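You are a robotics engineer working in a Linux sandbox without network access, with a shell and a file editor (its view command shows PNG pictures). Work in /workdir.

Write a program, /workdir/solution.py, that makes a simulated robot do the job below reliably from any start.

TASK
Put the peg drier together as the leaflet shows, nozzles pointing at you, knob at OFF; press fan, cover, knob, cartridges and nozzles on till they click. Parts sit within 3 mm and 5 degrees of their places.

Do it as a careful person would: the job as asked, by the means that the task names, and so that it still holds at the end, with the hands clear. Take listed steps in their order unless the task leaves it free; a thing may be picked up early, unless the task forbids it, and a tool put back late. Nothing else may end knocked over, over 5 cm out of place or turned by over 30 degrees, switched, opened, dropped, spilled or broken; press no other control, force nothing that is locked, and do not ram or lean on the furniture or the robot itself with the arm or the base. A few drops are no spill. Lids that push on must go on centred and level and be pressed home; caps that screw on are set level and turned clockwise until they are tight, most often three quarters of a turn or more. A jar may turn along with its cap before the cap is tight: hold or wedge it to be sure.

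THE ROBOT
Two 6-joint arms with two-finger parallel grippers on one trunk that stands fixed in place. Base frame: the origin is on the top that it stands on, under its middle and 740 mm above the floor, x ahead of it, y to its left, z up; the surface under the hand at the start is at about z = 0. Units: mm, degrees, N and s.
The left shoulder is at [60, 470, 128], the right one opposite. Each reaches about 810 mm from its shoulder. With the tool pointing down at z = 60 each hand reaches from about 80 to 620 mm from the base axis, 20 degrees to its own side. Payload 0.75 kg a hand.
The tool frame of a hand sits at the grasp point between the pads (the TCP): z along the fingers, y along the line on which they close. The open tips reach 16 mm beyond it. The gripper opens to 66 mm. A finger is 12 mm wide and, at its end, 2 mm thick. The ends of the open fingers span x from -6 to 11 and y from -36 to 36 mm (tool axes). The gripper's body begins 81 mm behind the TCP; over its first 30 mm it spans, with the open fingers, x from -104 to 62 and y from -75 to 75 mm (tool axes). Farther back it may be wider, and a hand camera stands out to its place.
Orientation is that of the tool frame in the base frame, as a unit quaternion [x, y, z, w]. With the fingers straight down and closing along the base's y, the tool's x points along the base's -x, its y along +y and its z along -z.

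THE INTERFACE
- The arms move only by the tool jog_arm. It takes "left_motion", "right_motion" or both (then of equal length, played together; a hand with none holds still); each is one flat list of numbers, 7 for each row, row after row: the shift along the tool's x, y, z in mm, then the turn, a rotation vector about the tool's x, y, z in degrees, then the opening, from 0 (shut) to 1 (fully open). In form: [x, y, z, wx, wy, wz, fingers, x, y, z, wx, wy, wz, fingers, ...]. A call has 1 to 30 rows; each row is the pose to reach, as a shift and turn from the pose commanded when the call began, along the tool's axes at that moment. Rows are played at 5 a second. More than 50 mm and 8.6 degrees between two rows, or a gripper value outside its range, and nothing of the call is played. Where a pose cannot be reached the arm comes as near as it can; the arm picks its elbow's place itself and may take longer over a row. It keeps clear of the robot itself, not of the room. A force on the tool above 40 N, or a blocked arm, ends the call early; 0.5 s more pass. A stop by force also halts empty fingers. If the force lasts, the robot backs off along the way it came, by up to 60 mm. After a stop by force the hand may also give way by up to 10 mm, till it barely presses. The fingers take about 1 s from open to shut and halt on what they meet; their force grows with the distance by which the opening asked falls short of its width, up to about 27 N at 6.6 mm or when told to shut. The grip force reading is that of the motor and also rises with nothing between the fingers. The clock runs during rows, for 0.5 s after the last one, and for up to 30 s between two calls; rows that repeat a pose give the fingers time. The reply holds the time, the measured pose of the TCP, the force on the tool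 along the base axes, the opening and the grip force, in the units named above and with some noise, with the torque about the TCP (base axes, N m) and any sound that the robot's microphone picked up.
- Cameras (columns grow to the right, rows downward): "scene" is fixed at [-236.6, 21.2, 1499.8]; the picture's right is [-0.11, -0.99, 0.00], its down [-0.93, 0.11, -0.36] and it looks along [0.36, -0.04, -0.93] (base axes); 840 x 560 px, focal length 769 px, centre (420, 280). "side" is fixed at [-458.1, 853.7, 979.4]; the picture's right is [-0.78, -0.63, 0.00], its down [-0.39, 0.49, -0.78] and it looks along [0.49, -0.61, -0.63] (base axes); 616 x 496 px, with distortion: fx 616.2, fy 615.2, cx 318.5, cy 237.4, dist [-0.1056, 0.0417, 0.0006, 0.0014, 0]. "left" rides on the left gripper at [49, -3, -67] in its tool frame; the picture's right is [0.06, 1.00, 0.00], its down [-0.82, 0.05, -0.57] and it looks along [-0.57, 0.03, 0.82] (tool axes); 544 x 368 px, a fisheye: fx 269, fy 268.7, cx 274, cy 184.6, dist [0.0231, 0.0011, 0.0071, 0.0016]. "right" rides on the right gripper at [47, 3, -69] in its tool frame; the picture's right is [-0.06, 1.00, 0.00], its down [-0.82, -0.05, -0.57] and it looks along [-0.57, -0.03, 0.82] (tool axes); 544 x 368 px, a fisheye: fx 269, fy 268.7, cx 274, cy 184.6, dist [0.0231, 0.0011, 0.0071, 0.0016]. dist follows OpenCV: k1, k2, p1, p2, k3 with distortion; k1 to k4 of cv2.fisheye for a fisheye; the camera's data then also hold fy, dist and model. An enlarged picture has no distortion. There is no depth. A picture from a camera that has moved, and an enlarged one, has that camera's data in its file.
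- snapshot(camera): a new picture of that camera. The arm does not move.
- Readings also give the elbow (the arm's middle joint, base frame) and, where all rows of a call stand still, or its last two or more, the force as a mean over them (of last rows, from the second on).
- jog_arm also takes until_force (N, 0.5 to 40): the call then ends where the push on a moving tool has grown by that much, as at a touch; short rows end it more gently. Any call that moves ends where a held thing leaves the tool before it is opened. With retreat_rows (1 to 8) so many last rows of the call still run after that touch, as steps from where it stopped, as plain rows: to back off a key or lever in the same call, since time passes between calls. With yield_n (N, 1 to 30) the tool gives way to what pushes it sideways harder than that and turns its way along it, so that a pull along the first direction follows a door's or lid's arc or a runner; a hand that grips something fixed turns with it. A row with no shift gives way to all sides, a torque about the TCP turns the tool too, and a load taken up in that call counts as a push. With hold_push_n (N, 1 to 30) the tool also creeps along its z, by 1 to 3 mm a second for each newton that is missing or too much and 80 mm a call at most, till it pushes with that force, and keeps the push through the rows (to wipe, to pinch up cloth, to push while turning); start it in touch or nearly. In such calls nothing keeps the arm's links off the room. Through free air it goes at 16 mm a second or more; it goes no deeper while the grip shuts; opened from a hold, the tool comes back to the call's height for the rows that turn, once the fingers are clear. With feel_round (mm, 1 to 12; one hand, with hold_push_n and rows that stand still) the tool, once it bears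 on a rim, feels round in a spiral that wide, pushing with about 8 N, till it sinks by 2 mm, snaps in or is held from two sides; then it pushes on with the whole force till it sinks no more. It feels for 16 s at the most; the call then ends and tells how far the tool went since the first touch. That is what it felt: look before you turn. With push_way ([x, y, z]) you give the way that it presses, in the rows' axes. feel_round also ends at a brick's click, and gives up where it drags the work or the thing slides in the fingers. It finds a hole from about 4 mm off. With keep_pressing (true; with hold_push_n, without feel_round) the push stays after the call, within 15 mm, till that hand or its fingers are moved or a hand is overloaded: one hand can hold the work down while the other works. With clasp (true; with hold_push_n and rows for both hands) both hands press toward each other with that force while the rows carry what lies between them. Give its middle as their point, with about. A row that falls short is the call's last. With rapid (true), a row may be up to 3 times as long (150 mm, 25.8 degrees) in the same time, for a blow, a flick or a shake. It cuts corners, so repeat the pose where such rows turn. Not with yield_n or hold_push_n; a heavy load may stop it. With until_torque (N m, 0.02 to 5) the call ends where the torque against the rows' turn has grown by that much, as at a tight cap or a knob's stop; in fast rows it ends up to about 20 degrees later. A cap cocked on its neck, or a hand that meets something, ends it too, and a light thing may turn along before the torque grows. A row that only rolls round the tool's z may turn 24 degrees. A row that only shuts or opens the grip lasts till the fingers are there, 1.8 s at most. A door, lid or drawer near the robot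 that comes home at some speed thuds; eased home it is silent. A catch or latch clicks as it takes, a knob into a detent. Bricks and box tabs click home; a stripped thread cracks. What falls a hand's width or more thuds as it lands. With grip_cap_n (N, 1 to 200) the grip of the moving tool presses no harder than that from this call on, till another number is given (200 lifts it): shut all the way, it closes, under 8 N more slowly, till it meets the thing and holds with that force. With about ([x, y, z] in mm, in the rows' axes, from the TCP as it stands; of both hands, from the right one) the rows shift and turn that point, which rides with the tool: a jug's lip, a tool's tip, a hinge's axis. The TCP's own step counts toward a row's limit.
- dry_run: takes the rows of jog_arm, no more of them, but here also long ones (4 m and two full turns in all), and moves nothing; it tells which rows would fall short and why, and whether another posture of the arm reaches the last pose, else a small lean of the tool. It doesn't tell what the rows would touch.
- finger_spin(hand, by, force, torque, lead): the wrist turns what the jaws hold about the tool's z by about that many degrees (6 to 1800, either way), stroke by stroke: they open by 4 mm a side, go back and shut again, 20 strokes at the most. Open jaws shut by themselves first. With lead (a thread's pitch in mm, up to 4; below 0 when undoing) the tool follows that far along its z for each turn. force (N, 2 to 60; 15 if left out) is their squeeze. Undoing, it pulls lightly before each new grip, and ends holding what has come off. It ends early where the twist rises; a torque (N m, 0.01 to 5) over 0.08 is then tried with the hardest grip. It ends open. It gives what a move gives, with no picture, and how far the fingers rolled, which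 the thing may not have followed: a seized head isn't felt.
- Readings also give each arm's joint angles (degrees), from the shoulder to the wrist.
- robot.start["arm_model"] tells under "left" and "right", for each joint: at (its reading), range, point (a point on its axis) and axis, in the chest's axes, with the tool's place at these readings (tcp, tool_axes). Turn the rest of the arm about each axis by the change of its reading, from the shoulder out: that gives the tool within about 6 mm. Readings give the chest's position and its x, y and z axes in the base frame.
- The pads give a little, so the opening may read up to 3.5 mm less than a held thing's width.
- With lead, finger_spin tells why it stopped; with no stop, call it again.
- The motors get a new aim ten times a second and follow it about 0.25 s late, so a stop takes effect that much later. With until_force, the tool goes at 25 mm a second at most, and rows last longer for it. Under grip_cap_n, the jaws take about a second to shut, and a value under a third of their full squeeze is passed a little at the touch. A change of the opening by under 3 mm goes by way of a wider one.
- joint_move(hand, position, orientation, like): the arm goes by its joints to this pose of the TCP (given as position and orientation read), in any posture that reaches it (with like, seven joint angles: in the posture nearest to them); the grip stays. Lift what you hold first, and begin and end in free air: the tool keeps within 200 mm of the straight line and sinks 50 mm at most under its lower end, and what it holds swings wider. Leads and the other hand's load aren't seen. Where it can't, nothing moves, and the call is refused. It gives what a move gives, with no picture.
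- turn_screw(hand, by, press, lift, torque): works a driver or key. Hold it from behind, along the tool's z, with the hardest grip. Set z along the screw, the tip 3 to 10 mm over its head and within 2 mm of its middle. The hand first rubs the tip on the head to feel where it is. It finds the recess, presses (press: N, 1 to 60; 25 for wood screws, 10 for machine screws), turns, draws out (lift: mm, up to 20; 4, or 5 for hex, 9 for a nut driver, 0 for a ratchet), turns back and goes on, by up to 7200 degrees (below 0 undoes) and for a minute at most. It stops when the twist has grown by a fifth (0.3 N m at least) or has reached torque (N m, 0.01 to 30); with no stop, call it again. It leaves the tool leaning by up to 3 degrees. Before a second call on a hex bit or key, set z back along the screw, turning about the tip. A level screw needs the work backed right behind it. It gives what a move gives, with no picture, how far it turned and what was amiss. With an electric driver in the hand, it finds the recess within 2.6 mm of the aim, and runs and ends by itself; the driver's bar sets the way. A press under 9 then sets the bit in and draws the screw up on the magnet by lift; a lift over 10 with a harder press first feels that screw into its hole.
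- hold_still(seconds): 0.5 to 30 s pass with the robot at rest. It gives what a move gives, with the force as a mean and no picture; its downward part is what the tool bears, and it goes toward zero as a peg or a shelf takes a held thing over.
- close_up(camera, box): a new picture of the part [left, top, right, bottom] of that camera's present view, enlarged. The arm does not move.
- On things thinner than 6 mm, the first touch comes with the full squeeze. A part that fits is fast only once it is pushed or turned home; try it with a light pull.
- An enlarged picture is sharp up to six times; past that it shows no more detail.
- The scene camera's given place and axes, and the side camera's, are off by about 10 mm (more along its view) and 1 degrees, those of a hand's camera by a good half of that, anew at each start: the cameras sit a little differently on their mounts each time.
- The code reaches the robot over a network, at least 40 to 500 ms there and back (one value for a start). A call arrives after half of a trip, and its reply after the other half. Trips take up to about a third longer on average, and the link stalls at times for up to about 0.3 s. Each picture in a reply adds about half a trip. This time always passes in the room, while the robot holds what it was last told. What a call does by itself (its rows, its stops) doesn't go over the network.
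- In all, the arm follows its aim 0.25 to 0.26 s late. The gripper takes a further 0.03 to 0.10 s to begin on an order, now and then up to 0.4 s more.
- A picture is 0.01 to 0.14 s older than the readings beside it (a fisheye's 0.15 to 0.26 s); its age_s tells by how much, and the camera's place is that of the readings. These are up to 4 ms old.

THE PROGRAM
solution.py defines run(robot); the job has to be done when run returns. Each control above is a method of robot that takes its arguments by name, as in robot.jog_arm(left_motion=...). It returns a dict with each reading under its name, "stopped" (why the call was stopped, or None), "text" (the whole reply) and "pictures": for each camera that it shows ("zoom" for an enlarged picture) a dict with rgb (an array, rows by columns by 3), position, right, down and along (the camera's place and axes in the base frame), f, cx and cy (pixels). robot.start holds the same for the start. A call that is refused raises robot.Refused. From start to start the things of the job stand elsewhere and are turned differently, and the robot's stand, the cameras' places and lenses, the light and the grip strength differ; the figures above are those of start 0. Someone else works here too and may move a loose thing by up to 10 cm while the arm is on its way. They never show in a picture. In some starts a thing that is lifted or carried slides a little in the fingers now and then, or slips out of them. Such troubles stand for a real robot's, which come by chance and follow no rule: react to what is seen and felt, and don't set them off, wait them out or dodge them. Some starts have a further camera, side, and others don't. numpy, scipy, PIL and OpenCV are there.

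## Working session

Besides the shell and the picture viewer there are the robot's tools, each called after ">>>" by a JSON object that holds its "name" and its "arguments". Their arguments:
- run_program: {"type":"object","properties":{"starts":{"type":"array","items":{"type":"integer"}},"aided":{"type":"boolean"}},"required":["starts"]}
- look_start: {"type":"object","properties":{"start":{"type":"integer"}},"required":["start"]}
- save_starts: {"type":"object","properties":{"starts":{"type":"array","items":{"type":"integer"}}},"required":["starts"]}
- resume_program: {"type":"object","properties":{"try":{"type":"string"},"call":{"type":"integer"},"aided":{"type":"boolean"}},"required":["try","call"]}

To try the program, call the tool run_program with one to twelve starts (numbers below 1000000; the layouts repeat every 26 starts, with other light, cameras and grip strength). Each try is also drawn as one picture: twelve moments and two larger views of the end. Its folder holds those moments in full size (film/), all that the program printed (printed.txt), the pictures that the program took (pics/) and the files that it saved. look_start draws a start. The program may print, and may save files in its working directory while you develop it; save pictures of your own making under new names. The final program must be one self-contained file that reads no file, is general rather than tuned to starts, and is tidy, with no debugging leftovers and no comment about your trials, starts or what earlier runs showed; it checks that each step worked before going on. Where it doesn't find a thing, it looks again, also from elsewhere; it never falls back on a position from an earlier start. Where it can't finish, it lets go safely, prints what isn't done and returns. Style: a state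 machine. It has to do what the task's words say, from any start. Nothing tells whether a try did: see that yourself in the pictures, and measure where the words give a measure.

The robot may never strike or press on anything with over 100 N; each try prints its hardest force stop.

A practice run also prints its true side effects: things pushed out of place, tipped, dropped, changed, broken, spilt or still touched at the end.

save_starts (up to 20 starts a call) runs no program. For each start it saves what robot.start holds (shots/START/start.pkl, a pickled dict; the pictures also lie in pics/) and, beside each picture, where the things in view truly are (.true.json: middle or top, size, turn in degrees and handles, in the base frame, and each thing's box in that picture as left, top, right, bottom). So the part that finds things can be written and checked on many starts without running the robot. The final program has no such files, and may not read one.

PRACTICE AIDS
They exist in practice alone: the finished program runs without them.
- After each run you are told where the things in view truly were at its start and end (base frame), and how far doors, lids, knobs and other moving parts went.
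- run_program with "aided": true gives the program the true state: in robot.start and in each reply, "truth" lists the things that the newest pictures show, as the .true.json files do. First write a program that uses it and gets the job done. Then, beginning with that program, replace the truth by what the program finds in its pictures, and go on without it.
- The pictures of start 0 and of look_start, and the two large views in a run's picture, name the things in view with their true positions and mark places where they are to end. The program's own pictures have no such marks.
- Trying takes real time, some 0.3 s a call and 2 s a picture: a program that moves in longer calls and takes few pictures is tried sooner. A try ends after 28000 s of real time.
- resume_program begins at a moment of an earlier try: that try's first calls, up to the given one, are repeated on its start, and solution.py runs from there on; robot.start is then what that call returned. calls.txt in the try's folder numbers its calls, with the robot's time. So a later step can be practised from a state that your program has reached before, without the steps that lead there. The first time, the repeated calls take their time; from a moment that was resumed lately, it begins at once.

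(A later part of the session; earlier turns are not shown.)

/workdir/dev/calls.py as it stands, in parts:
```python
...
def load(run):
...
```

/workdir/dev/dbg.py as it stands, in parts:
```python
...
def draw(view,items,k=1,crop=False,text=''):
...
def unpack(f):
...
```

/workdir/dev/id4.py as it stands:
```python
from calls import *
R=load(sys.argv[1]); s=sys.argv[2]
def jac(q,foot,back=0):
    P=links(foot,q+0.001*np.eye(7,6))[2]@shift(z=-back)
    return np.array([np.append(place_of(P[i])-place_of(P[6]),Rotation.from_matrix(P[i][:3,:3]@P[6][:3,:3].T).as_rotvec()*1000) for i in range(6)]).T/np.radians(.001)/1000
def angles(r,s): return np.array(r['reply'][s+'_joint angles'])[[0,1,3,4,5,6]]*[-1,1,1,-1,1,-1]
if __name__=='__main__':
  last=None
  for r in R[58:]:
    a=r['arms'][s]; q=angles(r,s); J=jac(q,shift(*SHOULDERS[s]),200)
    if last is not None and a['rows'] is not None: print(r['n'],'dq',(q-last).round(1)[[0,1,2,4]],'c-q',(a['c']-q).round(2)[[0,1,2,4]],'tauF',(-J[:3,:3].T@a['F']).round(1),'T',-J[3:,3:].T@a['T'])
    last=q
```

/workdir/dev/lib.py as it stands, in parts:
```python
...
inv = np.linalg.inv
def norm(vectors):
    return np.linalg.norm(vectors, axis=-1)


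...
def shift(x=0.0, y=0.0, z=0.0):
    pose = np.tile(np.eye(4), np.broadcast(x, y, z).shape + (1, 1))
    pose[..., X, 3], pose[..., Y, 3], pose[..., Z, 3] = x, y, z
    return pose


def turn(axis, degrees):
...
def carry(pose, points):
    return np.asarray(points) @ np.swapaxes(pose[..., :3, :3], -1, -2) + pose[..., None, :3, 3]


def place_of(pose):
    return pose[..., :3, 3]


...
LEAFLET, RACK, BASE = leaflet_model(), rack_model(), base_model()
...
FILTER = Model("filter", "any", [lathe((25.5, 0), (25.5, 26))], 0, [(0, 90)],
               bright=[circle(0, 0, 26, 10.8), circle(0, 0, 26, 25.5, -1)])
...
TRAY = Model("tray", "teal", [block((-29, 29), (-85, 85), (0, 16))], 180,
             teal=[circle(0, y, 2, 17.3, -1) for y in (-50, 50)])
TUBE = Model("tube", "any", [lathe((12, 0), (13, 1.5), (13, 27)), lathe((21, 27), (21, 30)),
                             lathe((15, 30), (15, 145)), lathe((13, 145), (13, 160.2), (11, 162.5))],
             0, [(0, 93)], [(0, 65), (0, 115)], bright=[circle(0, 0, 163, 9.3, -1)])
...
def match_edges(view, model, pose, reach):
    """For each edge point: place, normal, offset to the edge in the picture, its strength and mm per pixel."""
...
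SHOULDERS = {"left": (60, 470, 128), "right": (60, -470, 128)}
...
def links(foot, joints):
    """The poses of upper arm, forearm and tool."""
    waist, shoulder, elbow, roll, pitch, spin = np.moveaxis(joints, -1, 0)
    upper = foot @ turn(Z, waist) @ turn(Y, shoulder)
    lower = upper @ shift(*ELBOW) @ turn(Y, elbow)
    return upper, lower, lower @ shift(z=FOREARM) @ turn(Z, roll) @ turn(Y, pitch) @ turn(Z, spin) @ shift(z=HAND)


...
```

```bash
cd /workdir
cd dev; export OMP_NUM_THREADS=1; cat > id8.py <<'E'
from calls import *
for run in ['018_start100','018_start101','018_start102','018_start103','020_start107']:
    R=load(run); s='right' if run[-3:] in('101','103') else 'left'
    A=[r['arms'][s] for r in R if r['state'] and r['state']!='go' and r['arms'][s]['rows'] is not None]
    e=np.array([a['c']-a['q'] for a in A]); dq=np.array([a['q']-a['q0'] for a in A])
    hi=np.array([np.median(e[dq[:,j]>.25,j]) for j in range(6)]); lo=np.array([np.median(e[dq[:,j]<-.25,j]) for j in range(6)])
    print(run,A[-1]['q'][1:3].round(0),'sag',(hi+lo)/2,'fr',(hi-lo)/2)
    for sd in ('left','right'):
        a=R[3]['arms'][sd]; print('   ',sd,a['q'].round(0),a['c']-a['q'])
E
python id8.py
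```

```text
018_start100 [-17. 108.] sag [-0.1  -0.57 -0.43 -0.02 -0.06 -0.03] fr [0.11 0.43 0.34 0.15 0.15 0.04]
    left [  0. -13.  39.   0.  30.  -0.] [ 0.05 -0.63 -1.06 -0.01  0.02  0.23]
    right [  1. -14.  38.  -2.  30.   1.] [-1.17  0.06 -1.14  1.76  0.23 -0.94]
018_start101 [-15. 106.] sag [-0.   -0.58 -0.39  0.01 -0.05  0.02] fr [0.08 0.45 0.41 0.05 0.19 0.06]
    left [ -0. -13.  38.  -0.  30.   0.] [ 0.24 -0.42 -0.89  0.01 -0.21 -0.25]
    right [ -0. -14.  39.   1.  30.  -0.] [ 0.17  0.16 -1.45 -0.67  0.09  0.18]
018_start102 [ 9. 79.] sag [-0.04 -0.87 -0.48 -0.08  0.11 -0.  ] fr [0.12 0.71 0.32 0.09 0.19 0.12]
    left [  0. -14.  39.   0.  29.   0.] [ 0.17  0.09 -1.47 -0.11  0.38 -0.16]
    right [ -2. -13.  38.   3.  30.  -2.] [ 1.83 -0.49 -0.48 -3.06 -0.05  1.59]
018_start103 [10. 79.] sag [-0.03 -0.86 -0.59 -0.02  0.09  0.02] fr [0.1  0.71 0.33 0.08 0.16 0.07]
    left [  0. -13.  38.  -1.  30.   1.] [-0.13 -0.74 -0.05  0.79 -0.37 -0.62]
    right [ -0. -13.  38.   1.  30.  -1.] [ 0.21 -0.59 -0.66 -0.62 -0.11  0.47]
020_start107 [16. 77.] sag [ 0.04 -0.93 -0.53 -0.02 -0.02 -0.04] fr [0.08 0.69 0.3  0.1  0.19 0.05]
    left [  0. -13.  37.   0.  30.   0.] [-0.07 -0.49  0.11 -0.1  -0.72 -0.08]
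    right [  0. -13.  37.  -1.  30.   1.] [-0.59 -0.58 -0.08  0.99 -0.34 -0.66]
```

```bash
cd /workdir/dev; export OMP_NUM_THREADS=1; cat > id9.py <<'E'
from id4 import *
U=turn(Z,55)[:3,:3]
for name in ('z','x'):
    S=[r for r in R if r['state']==name]; p=np.array([r['reply'][s+'_position'] for r in S]); c=place_of(links(shift(*SHOULDERS[s]),np.array([r['arms'][s]['c'] for r in S]))[2])
    e=(p-c)@U.T
    for j,n in enumerate(('rad','tan','z')): print(name,n,' '.join(f'{x*10:.0f}' for x in e[:,j]))
R=load('020_start107')
for name in ('plain','joint','repeat'):
    S=[r['arms'][s] for r in R if r['state']==name]; c=np.array([a['c'] for a in S]); q=np.array([a['q'] for a in S]); dq=np.diff(q,axis=0); dc=np.diff(c,axis=0)
    ok=(np.abs(dq)>[.1,.15,.15,.1,.1,0]); sg=np.sign(dq); nom=shift(*SHOULDERS[s])
    pred=c[1:]-([0,-.95,-.52,0,0,0]+sg*[.11,.73,.38,.17,.24,.17]); pred=np.where(ok,pred,q[1:])
    e=(place_of(links(nom,q[1:])[2])-place_of(links(nom,pred)[2]))@U.T; m=ok[:,[1,2,4]].all(1); m2=ok[:,[0,3]].all(1)
    print(name,'rad',e[m,0].round(1),'z',e[m,2].round(1),'tan',e[m2,1].round(1),sep='\n  ')
E
python id9.py 019_start104 left
```

```text
z rad 7 6 9 8 6 4 3 7 7 7 8 3 4 6 8 7 7 6 5 4 2 1 4 4 5 7 5 4 2 1 -0 -1 -1 -1 -3 -10 -10 -13 -11 -11 -11 -18 -13 -13 -17 -16 -14 -17 -12 -6 -6 -5 -4 -7 -12 -13 -13 -12 -13 -15
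z tan 1 1 1 1 1 2 2 1 1 0 -0 3 3 3 2 1 1 1 2 1 -0 -0 -0 1 1 2 3 4 4 3 4 3 2 2 3 1 1 3 4 4 4 3 2 4 5 2 3 2 4 3 2 3 5 5 1 1 1 2 2 2
z z -132 -125 -118 -112 -118 -125 -120 -114 -108 -108 -103 -104 -102 -97 -99 -99 -97 -95 -94 -88 -97 -92 -87 -85 -79 -83 -81 -93 -90 -85 -92 -98 -103 -108 -114 -119 -120 -121 -118 -122 -127 -130 -130 -121 -122 -125 -121 -123 -119 -99 -103 -107 -111 -116 -116 -120 -124 -127 -126 -125
x rad -3 -0 3 6 4 6 3 5 7 9 10 4 6 8 11 11 6 5 6 9 10 12 13 16 17 20 11 12 14 17 12 8 6 2 -1 -4 -7 -11 -12 -15 -16 -18 -14 -16 -18 -19 -22 -22 -23 -19 -19 -18 -20 -22 -20 -19 -16 -18 -20 -23
x tan 12 12 11 11 12 10 8 8 8 7 8 8 7 7 7 6 7 7 7 7 6 6 6 6 6 5 8 5 6 5 5 5 5 5 4 4 4 4 4 4 2 2 3 3 3 3 4 3 2 3 3 1 1 0 0 -0 2 2 2 3
x z -81 -80 -78 -79 -85 -86 -96 -98 -98 -98 -100 -114 -114 -114 -113 -118 -133 -136 -136 -136 -135 -135 -134 -134 -133 -133 -130 -130 -128 -127 -127 -126 -125 -124 -123 -122 -121 -117 -115 -114 -114 -112 -96 -94 -93 -91 -89 -80 -77 -71 -67 -61 -60 -60 -61 -63 -63 -63 -62 -61
plain
  rad
  [ 0.3 -0.5  0.3 -0.3 -0.1  0.8  1.1  1.4  0.6  1.3 -0.3  0.7  3.3  1.7 -0.4  0.5 -1.1 -1.6 -1.4 -1.  -1.  -0.7 -0.2  0.2]
  z
  [ 0.  -0.3  0.2 -0.8 -1.   0.5  1.4  0.8  0.6 -2.6  0.6  0.5  2.5 -0.5 -0.   0.3  1.5  0.1 -0.7  0.4  0.6  0.  -0.6  0.3]
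  tan
  [ 0.5 -0.1 -0.6 -0.2  0.7  0.1  0.1  0.4  0.7  0.8  1.8  0.4 -0.9  0.5 -0.6  0.6  0.4 -0.2  0.   0.8  0.1 -0.1]
joint
  rad
  [ 0.4 -0.2  0.9  1.7  0.5  0.   0.3  0.1  0.6  0.2  0.9  0.2  0.3 -0.2 -0.5  0.1  0.4 -0.1  0.3]
  z
  [ 0.6 -0.1  0.5  2.5  0.   0.6 -0.3  0.4  1.8  0.4  0.   1.1 -0.2  0.1  0.4  0.4 -0.6 -0.1  0.4]
  tan
  [-0.1 -0.4 -0.5 -0.4  0.2  0.6 -0.4  0.7  0.8  0.4  0.9  0.4  0.6 -0.3 -0.   0.6 -0.3  0.2 -0.1 -0.3 -1.2  0.  -0.6]
repeat
  rad
  [-0.   0.3  0.3  1.1 -0.4  0.3  0.6 -0.5 -0.2  1.6  0.8  0.6 -0.3 -1.7 -0.2 -0.1 -0.1 -0. ]
  z
  [-0.1  0.4 -1.   2.4  0.3 -1.  -0.5 -0.6  0.6  2.1 -0.2  0.8  0.7 -2.4  0.8  0.9  1.   0. ]
  tan
  [ 0.4 -0.6 -1.2  0.  -2.3  1.  -0.4  0.3  0.7  0.6  0.4  1.2 -1.4  0.7 -0.5 -0.2 -1.   0.5  0.6 -1.  -0.5 -0.8  0.4  0.3]
```

```bash
cd /workdir
sed -n '30,78p;84,88p' runs/017_start10/log.txt | grep -v "stops so far: ., the hardest at 40 N$" | cut -c1-170; grep -n -A1 "^#93 " runs/017_start10/texts.txt | cut -c1-420;  grep -n "SETBACK\|TURN_BASE\|missing" runs/017_start10/log.txt | head -22 | cut -c1-150; ls runs/017_start10/fits | sed -n 14,40p | tr '\n' ' '
```

```text
SET_DOWN #54 t=155
    fit 0057_measure_held_tray a=0.97 [ 1.31  1.2   0.47  0.37 -0.01  0.62]
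      ease #59 miss [ 0.06 -0.4  -1.22] rot [0.03 0.11 0.05] F [ 1. -1.  4.]
      ease #60 miss [ 0.28 -0.33  2.69] rot [-0.05  0.03  0.05] F [-2.  0. 14.]
    fit 0064_sight_tray a=1.00 [-1.75  0.34 -0.91  0.02  0.11  0.02]
    fit 0064_sight_tray a=1.00 [ 0.5   0.49 -0.91  0.02  0.11  0.02]
    truth-goal [-1.  3.  0.] yaw 1.0 tilt 0
PLAN #64 t=174
  == left cover [273. 165.  12.] tilt 0 lean 0 head 345.0 cost 1.9 table [500. 270.   0.] cpu 1.4
APPROACH #64 t=174
    fit 0066_sight_cover a=0.97 [-0.26  0.31 -0.13  0.12  0.48 -0.  ]
    fit 0066_sight_cover a=0.97 [-0.26  0.31 -0.13  0.12  0.48 -0.  ]
PICK #66 t=180
      ease #68 miss [-0.24  0.24 -0.39] rot [ 0.11 -0.09  0.12] F [ 1. -1.  5.]
      ease #69 miss [-0.04  0.38 -1.29] rot [-0.2   0.18  0.23] F [ 0. -1.  5.]
    opening 57.4
SET_DOWN #71 t=190
    fit 0073_measure_held_cover a=0.98 [-0.27  1.07 -0.09  0.1   0.04 -0.02]
      ease #75 miss [-0.13 -0.67  0.57] rot [0.07 0.08 0.12] F [ 1. -1.  4.]
      ease #76 miss [-0.29 -0.12  3.29] rot [-0.21 -0.24  0.58] F [ 4. -1. 14.]
    fit 0080_sight_cover a=0.98 [-0.22 -0.28 -0.51  0.08  0.47 -0.  ]
    fit 0080_sight_cover a=0.98 [-0.22 -0.28 -0.51  0.08  0.47 -0.  ]
    truth-goal [0.  3.  0.8] yaw 125.0 tilt 0
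PLAN #80 t=203
  == left cover [499. 270.  12.] tilt 0 lean 0 head 345.0 cost 1.9 table [500. 270.   0.] cpu 1.4
TURN_BASE #80 t=203
    fit 0083_measure_base_base a=0.83 [ 2.43  0.19  0.05 -0.1   0.18 -1.5 ]
      ease #85 miss [ 0.16 -0.33 -0.45] rot [-0.14 -0.19  0.07] F [ 1. -2.  4.]
      ease #86 miss [-1.05 -0.64  1.86] rot [-0.02  0.03  0.1 ] F [ 1. -2.  4.]
    fit 0089_measure_base_base a=1.00 [-0.21 -6.95 -0.57  0.25  0.1   1.53]
      ease #91 miss [-0.35  0.21 -1.4 ] rot [0.07 0.06 0.07] F [-1. -2.  2.]
      ease #92 miss [0.1  0.17 1.36] rot [-0.12  0.23  0.11] F [0. 3. 5.]
   ! time_s: 233.9 | stops so far: 1, the hardest at 40 N | stopped in row 4 (right hand): the force on the tool passed its limit at 40 N (the readings are from after the
  SETBACK stopped in row 4 (right hand): the force on the tool passed its limit at 40 N (the readings are from after the stop); the commanded pose is now the measured one
RECOVER #93 t=234
SURVEY #97 t=240
    missing [] base [269.59 -32.76  62.  ] 179.3
    truth-goal [2.41 1.76 0.  ] yaw 0.7 tilt 0
SEARCH #105 t=256
PLAN #105 t=256
  == left cover [499. 270.  12.] tilt 0 lean 0 head 345.0 cost 1.9 table [500. 270.   0.] cpu 1.4
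TURN_BASE #105 t=256
      ease #112 miss [-0.7  -0.49 -1.06] rot [0.06 0.23 0.31] F [ 2. -2.  4.]
      ease #113 miss [-0.26 -0.53  0.84] rot [0.06 0.12 0.3 ] F [ 1. -2.  4.]
185:#93 jog_arm {'left_motion': (4, [10.224, -50.368, -3.991, 0.338, 0.359, -1.505, 0.0]), 'right_motion': (4, [-50.391, -13.778, -3.191, 0.214, -0.027, -0.326, 0.0])}
186-time_s: 233.9 | stops so far: 1, the hardest at 40 N | stopped in row 4 (right hand): the force on the tool passed its limit at 40 N (the readings are from after the stop); the commanded pose is now the measured one
18:    missing [] base [269.24 -47.41  62.  ] 178.8
55:TURN_BASE #80 t=203
63:  SETBACK stopped in row 4 (right hand): the force on the tool passed its limit at 40 N (the readings are from after the stop); the commanded pose 
73:    missing [] base [269.59 -32.76  62.  ] 179.3
78:TURN_BASE #105 t=256
97:  SETBACK stopped in row 3 (right hand): the force on the tool passed its limit at 40 N (the readings are from after the stop); the commanded pose 
107:    missing [] base [269.52 -29.66  62.  ] 179.6
112:TURN_BASE #133 t=328
142:  SETBACK stopped in row 3 (right hand): the arm was blocked (hand on something outside); the commanded pose is now the measured one #154
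150:    missing [] base [280.63  18.93  62.  ] -133.4
155:TURN_BASE #165 t=406
176:  SETBACK stopped in row 3 (right hand): the force on the tool passed its limit at 40 N (the readings are from after the stop); the commanded pose
184:    missing [] base [309.73   4.9   62.  ] -95.3
295:  SETBACK the filter does not sit in its place #251
303:    missing [] base [309.73   4.9   62.  ] -95.3
634:  SETBACK the base is not where it was #437
641:    missing [] base [309.73   4.9   62.  ] -95.3
783:  SETBACK the base is not where it was #522
789:    missing [] base [309.73   4.9   62.  ] -95.3
916:  SETBACK the tube does not sit in its place #598
923:    missing [] base [309.73   4.9   62.  ] -95.3
1187:  SETBACK the tube does not go home #737
0023_calibrate_base.pkl 0028_calibrate_base.jpg 0028_calibrate_base.pkl 0030_calibrate_base.jpg 0030_calibrate_base.pkl 0032_calibrate_base.jpg 0032_calibrate_base.pkl 0034_calibrate_base.jpg 0034_calibrate_base.pkl 0037_calibrate_base.jpg 0037_calibrate_base.pkl 0039_calibrate_base.jpg 0039_calibrate_base.pkl 0041_calibrate_base.jpg 0041_calibrate_base.pkl 0047_survey.jpg 0047_survey.pkl 0049_sight_tray.jpg 0049_sight_tray.pkl 0057_measure_held_tray.jpg 0057_measure_held_tray.pkl 0064_sight_tray.jpg 0064_sight_tray.pkl 0066_sight_cover.jpg 0066_sight_cover.pkl 0073_measure_held_cover.jpg 0073_measure_held_cover.pkl 
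```

```bash
cd /workdir; export OMP_NUM_THREADS=1; cat dev/sh.py; python dev/sh.py 017_start10 400 83 89 110 116 136 168
```

```text
import sys,glob,cv2,numpy as np
run=sys.argv[1]; ims=[]; S=int(sys.argv[2])
for k in sys.argv[3:]:
    for f in sorted(glob.glob(f'/workdir/runs/{run}/fits/{int(k):04d}_*.jpg' if k.isdigit() else f'/workdir/runs/{run}/fits/*{k}*.jpg')):
        i=cv2.imread(f); ims.append(cv2.resize(i,(S*i.shape[1]//i.shape[0],S),interpolation=cv2.INTER_AREA))
w=max(i.shape[1] for i in ims); ims=[np.pad(i,((0,0),(0,w-i.shape[1]),(0,0))) for i in ims]; c=min(len(ims),max(1,1640//w)); ims+=[ims[0]*0]*(-len(ims)%c)
cv2.imwrite('/workdir/v/a.png',np.vstack([np.hstack(ims[j:j+c]) for j in range(0,len(ims),c)])); print(len(ims))
8
```

View /workdir/v/a.png

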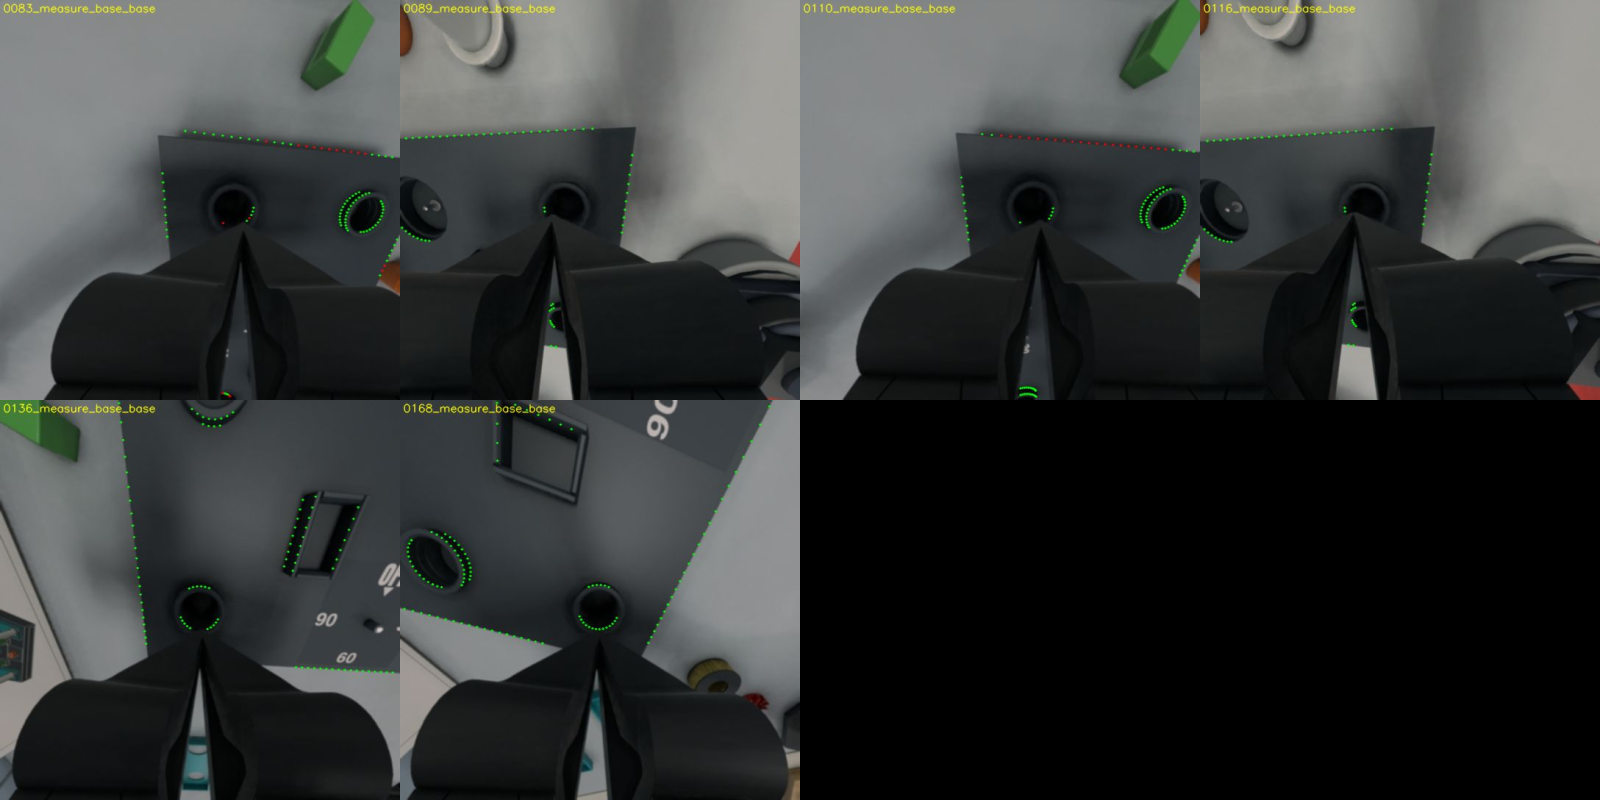

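```bash
cd /workdir; ls runs/017_start10/film runs/017_start10/fits | grep -v pkl | grep -i "survey\|png" | head -30 | tr '\n' ' '; grep -n "truth-goal" runs/017_start10/log.txt | head -3
```

```text
00_0s.png 01_63s.png 02_108s.png 03_203s.png 04_326s.png 05_526s.png 06_738s.png 07_1019s.png 08_1262s.png 09_1552s.png 10_1826s.png 11_2247s.png 0047_survey.jpg 0105_survey.jpg 0133_survey.jpg 0165_survey.jpg 0192_survey.jpg 0259_survey.jpg 0445_survey.jpg 0529_survey.jpg 0605_survey.jpg 0745_survey.jpg 0783_survey.jpg 0794_survey.jpg 0803_survey.jpg 0812_survey.jpg 0824_survey.jpg 0835_survey.jpg 0851_survey.jpg 0883_survey.jpg 16:    truth-goal [2.76 2.41 0.  ] yaw 0.2 tilt 0
19:    truth-goal [2.76 2.41 0.  ] yaw 0.2 tilt 0
36:    truth-goal [-1.  3.  0.] yaw 1.0 tilt 0
```

```bash
cd /workdir; export OMP_NUM_THREADS=1; ls runs/017_start0/fits | grep jpg | sed -n 48,75p | tr '\n' ' '; cat dev/dbg.py
```

```text
0299_check_cartridge.jpg 0302_sight_knob.jpg 0310_measure_held_knob.jpg 0311_measure_base_base.jpg 0323_measure_base_base.jpg 0324_check_knob.jpg 0327_sight_tray.jpg 0335_measure_held_tray.jpg 0336_measure_base_base.jpg 0363_measure_base_base.jpg 0364_check_tray.jpg 0367_sight_tray.jpg 0374_measure_held_tray.jpg 0381_sight_tray.jpg 0386_sight_tray.jpg 0394_measure_held_tray.jpg 0395_measure_base_base.jpg 0432_measure_held_tray.jpg 0433_measure_base_base.jpg 0485_measure_held_tray.jpg 0486_measure_base_base.jpg 0507_measure_base_base.jpg 0508_check_tray.jpg 0512_sight_tube.jpg 0523_measure_held_tube.jpg 0524_measure_base_base.jpg 0539_measure_base_base.jpg 0540_check_tube.jpg from lib import *
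import pickle
np.set_printoptions(linewidth=200,suppress=True,precision=2)
def draw(view,items,k=1,crop=False,text=''):
    im=(view.rgb*150).clip(0,255).astype('u1')[...,::-1].copy(); allp=[]
    if k!=1: im=cv2.resize(im,None,fx=k,fy=k,interpolation=cv2.INTER_CUBIC)
    for model,pose in items:
        m=match_edges(view,model,pose,1.0)
        for r in m:
            p=(view.pixels(r[:3])+.5)*k-.5; good=abs(r[6])<np.hypot(.5,r[8]) and r[7]>.3; allp.append(p)
            cv2.circle(im,(int(p[0]*16),int(p[1]*16)),16,(0,255,0) if good else (0,0,255),-1,cv2.LINE_AA,4)
    if crop and allp:
        a=np.array(allp); c=(a.min(0)+a.max(0))/2; h=(a.max(0)-a.min(0)).max()*.6+5
        im=cv2.warpAffine(im,np.array([[1,0,h-c[0]],[0,1,h-c[1]]])*crop/(2*h),(crop,crop),flags=cv2.INTER_LINEAR)
    if text: cv2.putText(im,text,(4,16),0,.5,(0,255,255),1,cv2.LINE_AA)
    return im
def sheet(ims,cols,name='/workdir/v/a.png'):
    h=max(i.shape[0] for i in ims); w=max(i.shape[1] for i in ims)
    ims=[np.pad(i,((0,h-i.shape[0]),(0,w-i.shape[1]),(0,0))) for i in ims]; ims+=[ims[0]*0]*(-len(ims)%cols)
    cv2.imwrite(name,np.vstack([np.hstack(ims[j:j+cols]) for j in range(0,len(ims),cols)]))

def unpack(f):
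    d=pickle.load(open(f,'rb')) if isinstance(f,str) else f; rgb=d['rgb'].astype('f4')/100 if 'rgb' in d else (lambda a:(a/np.float32(140)+np.float32(1e-3))*(a.max(2,keepdims=True)>2))(cv2.imdecode(d['jpg'],1))
    v=View(rgb,d['f'],d['centre'],d['pose'],[Solid(c,p.astype(float)) for c,p in d['screens']]); v.items=d.get('items'); return v
def image(v): return (v.rgb*150).clip(0,255).astype('u1')[...,::-1].copy()
def runfile(n,name):
    import glob; return sorted(glob.glob(f'/workdir/runs/*_start{n}/fits/*_{name}.pkl'))
```

```bash
cd /workdir; export OMP_NUM_THREADS=1; python dev/sh.py 017_start0 540 394 395 507 523 524 539
```

```text
6
```

View /workdir/v/a.png

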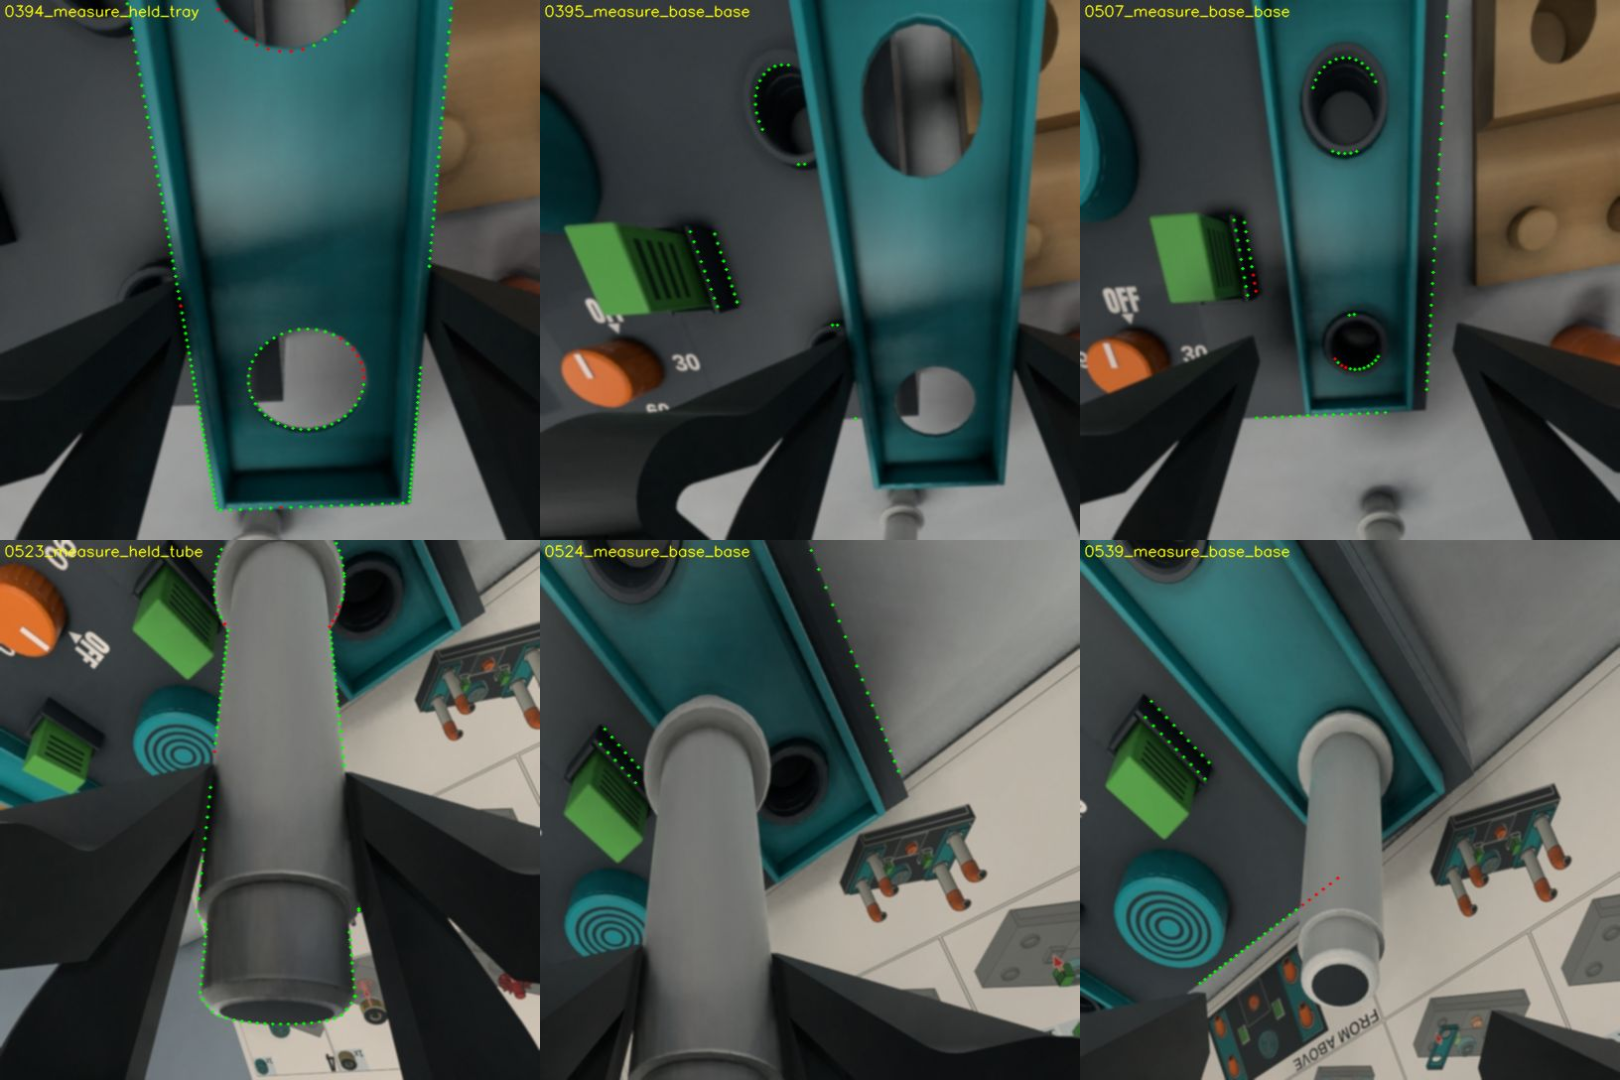

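```bash
cd /workdir/dev; export OMP_NUM_THREADS=1; cat > t12.py <<'E'
from dbg import *
import glob
M={m.name:m for m in (TRAY,BASE,TUBE,FILTER)}
for f in sorted(glob.glob('/workdir/runs/017_start*/fits/*measure_held_tray.pkl'))[::2]:
    v=unpack(f); P=v.items[0][1]; m=match_edges(v,TRAY,P,2.0); loc=carry(inv(P),m[:,:3]); n=m[:,3:6]@P[:3,:3]; out=[]
    for y in (-50,50):
        k=(np.abs(norm(loc[:,:2]-[0,y])-17.3)<.1)&(m[:,7]>.5)
        if k.sum()>8:
            A=np.column_stack([n[k,:2],((loc[k,:2]-[0,y])/17.3*n[k,:2]).sum(1)]); x=np.linalg.lstsq(np.vstack([A,[0,0,.3]]),np.append(m[k,6],0),rcond=None)[0]; out+=[f'hole {y} n{k.sum()} dxy,r {x}']
    print(f.split('/')[3][4:],f.split('/')[-1][:4],'cam',carry(inv(P),[v.eye])[0].round(0),*out)
v=unpack('/workdir/runs/017_start0/fits/0394_measure_held_tray.pkl'); im=draw(v,[(TRAY,v.items[0][1])],2.2)
cv2.imwrite('/workdir/v/a.png',im[:,200:1050])
E
python t12.py
```

```text
start0 0335 cam [-6. -2. 96.] hole -50 n43 dxy,r [-0.02  0.1   0.19]
start0 0394 cam [ -1.  10. 102.] hole -50 n43 dxy,r [0.32 0.02 0.35] hole 50 n14 dxy,r [0.6  0.84 0.08]
start0 0485 cam [ -0.  11. 102.] hole -50 n43 dxy,r [0.38 0.11 0.32] hole 50 n14 dxy,r [ 0.51  0.74 -0.12]
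start10 0417 cam [-4. 50. 91.] hole -50 n43 dxy,r [ 0.05 -0.33  0.07] hole 50 n30 dxy,r [-0.05  0.46  0.29]
start10 0448 cam [-5. -3. 95.] hole 50 n43 dxy,r [ 0.05 -0.05  0.24]
start10 0490 cam [-3.  8. 98.] hole -50 n43 dxy,r [ 0.01 -0.01  0.17] hole 50 n12 dxy,r [-0.28  0.09 -0.12]
start2 0421 cam [-2.  1. 94.] hole -50 n43 dxy,r [-0.12  0.1   0.17]
start2 0462 cam [ 1.  1. 93.] hole -50 n43 dxy,r [0.14 0.02 0.23]
start3 0272 cam [ -6.  12. 107.] hole -50 n43 dxy,r [-0.04 -0.01  0.09] hole 50 n18 dxy,r [-0.22  0.52  0.24]
start3 0382 cam [ -8.   7. 108.] hole -50 n43 dxy,r [-0.06 -0.08  0.14] hole 50 n20 dxy,r [-0.21  0.72  0.34]
start3 0434 cam [ 2.  8. 96.] hole -50 n43 dxy,r [ 0.25 -0.09  0.24] hole 50 n10 dxy,r [ 0.54  0.41 -0.17]
```

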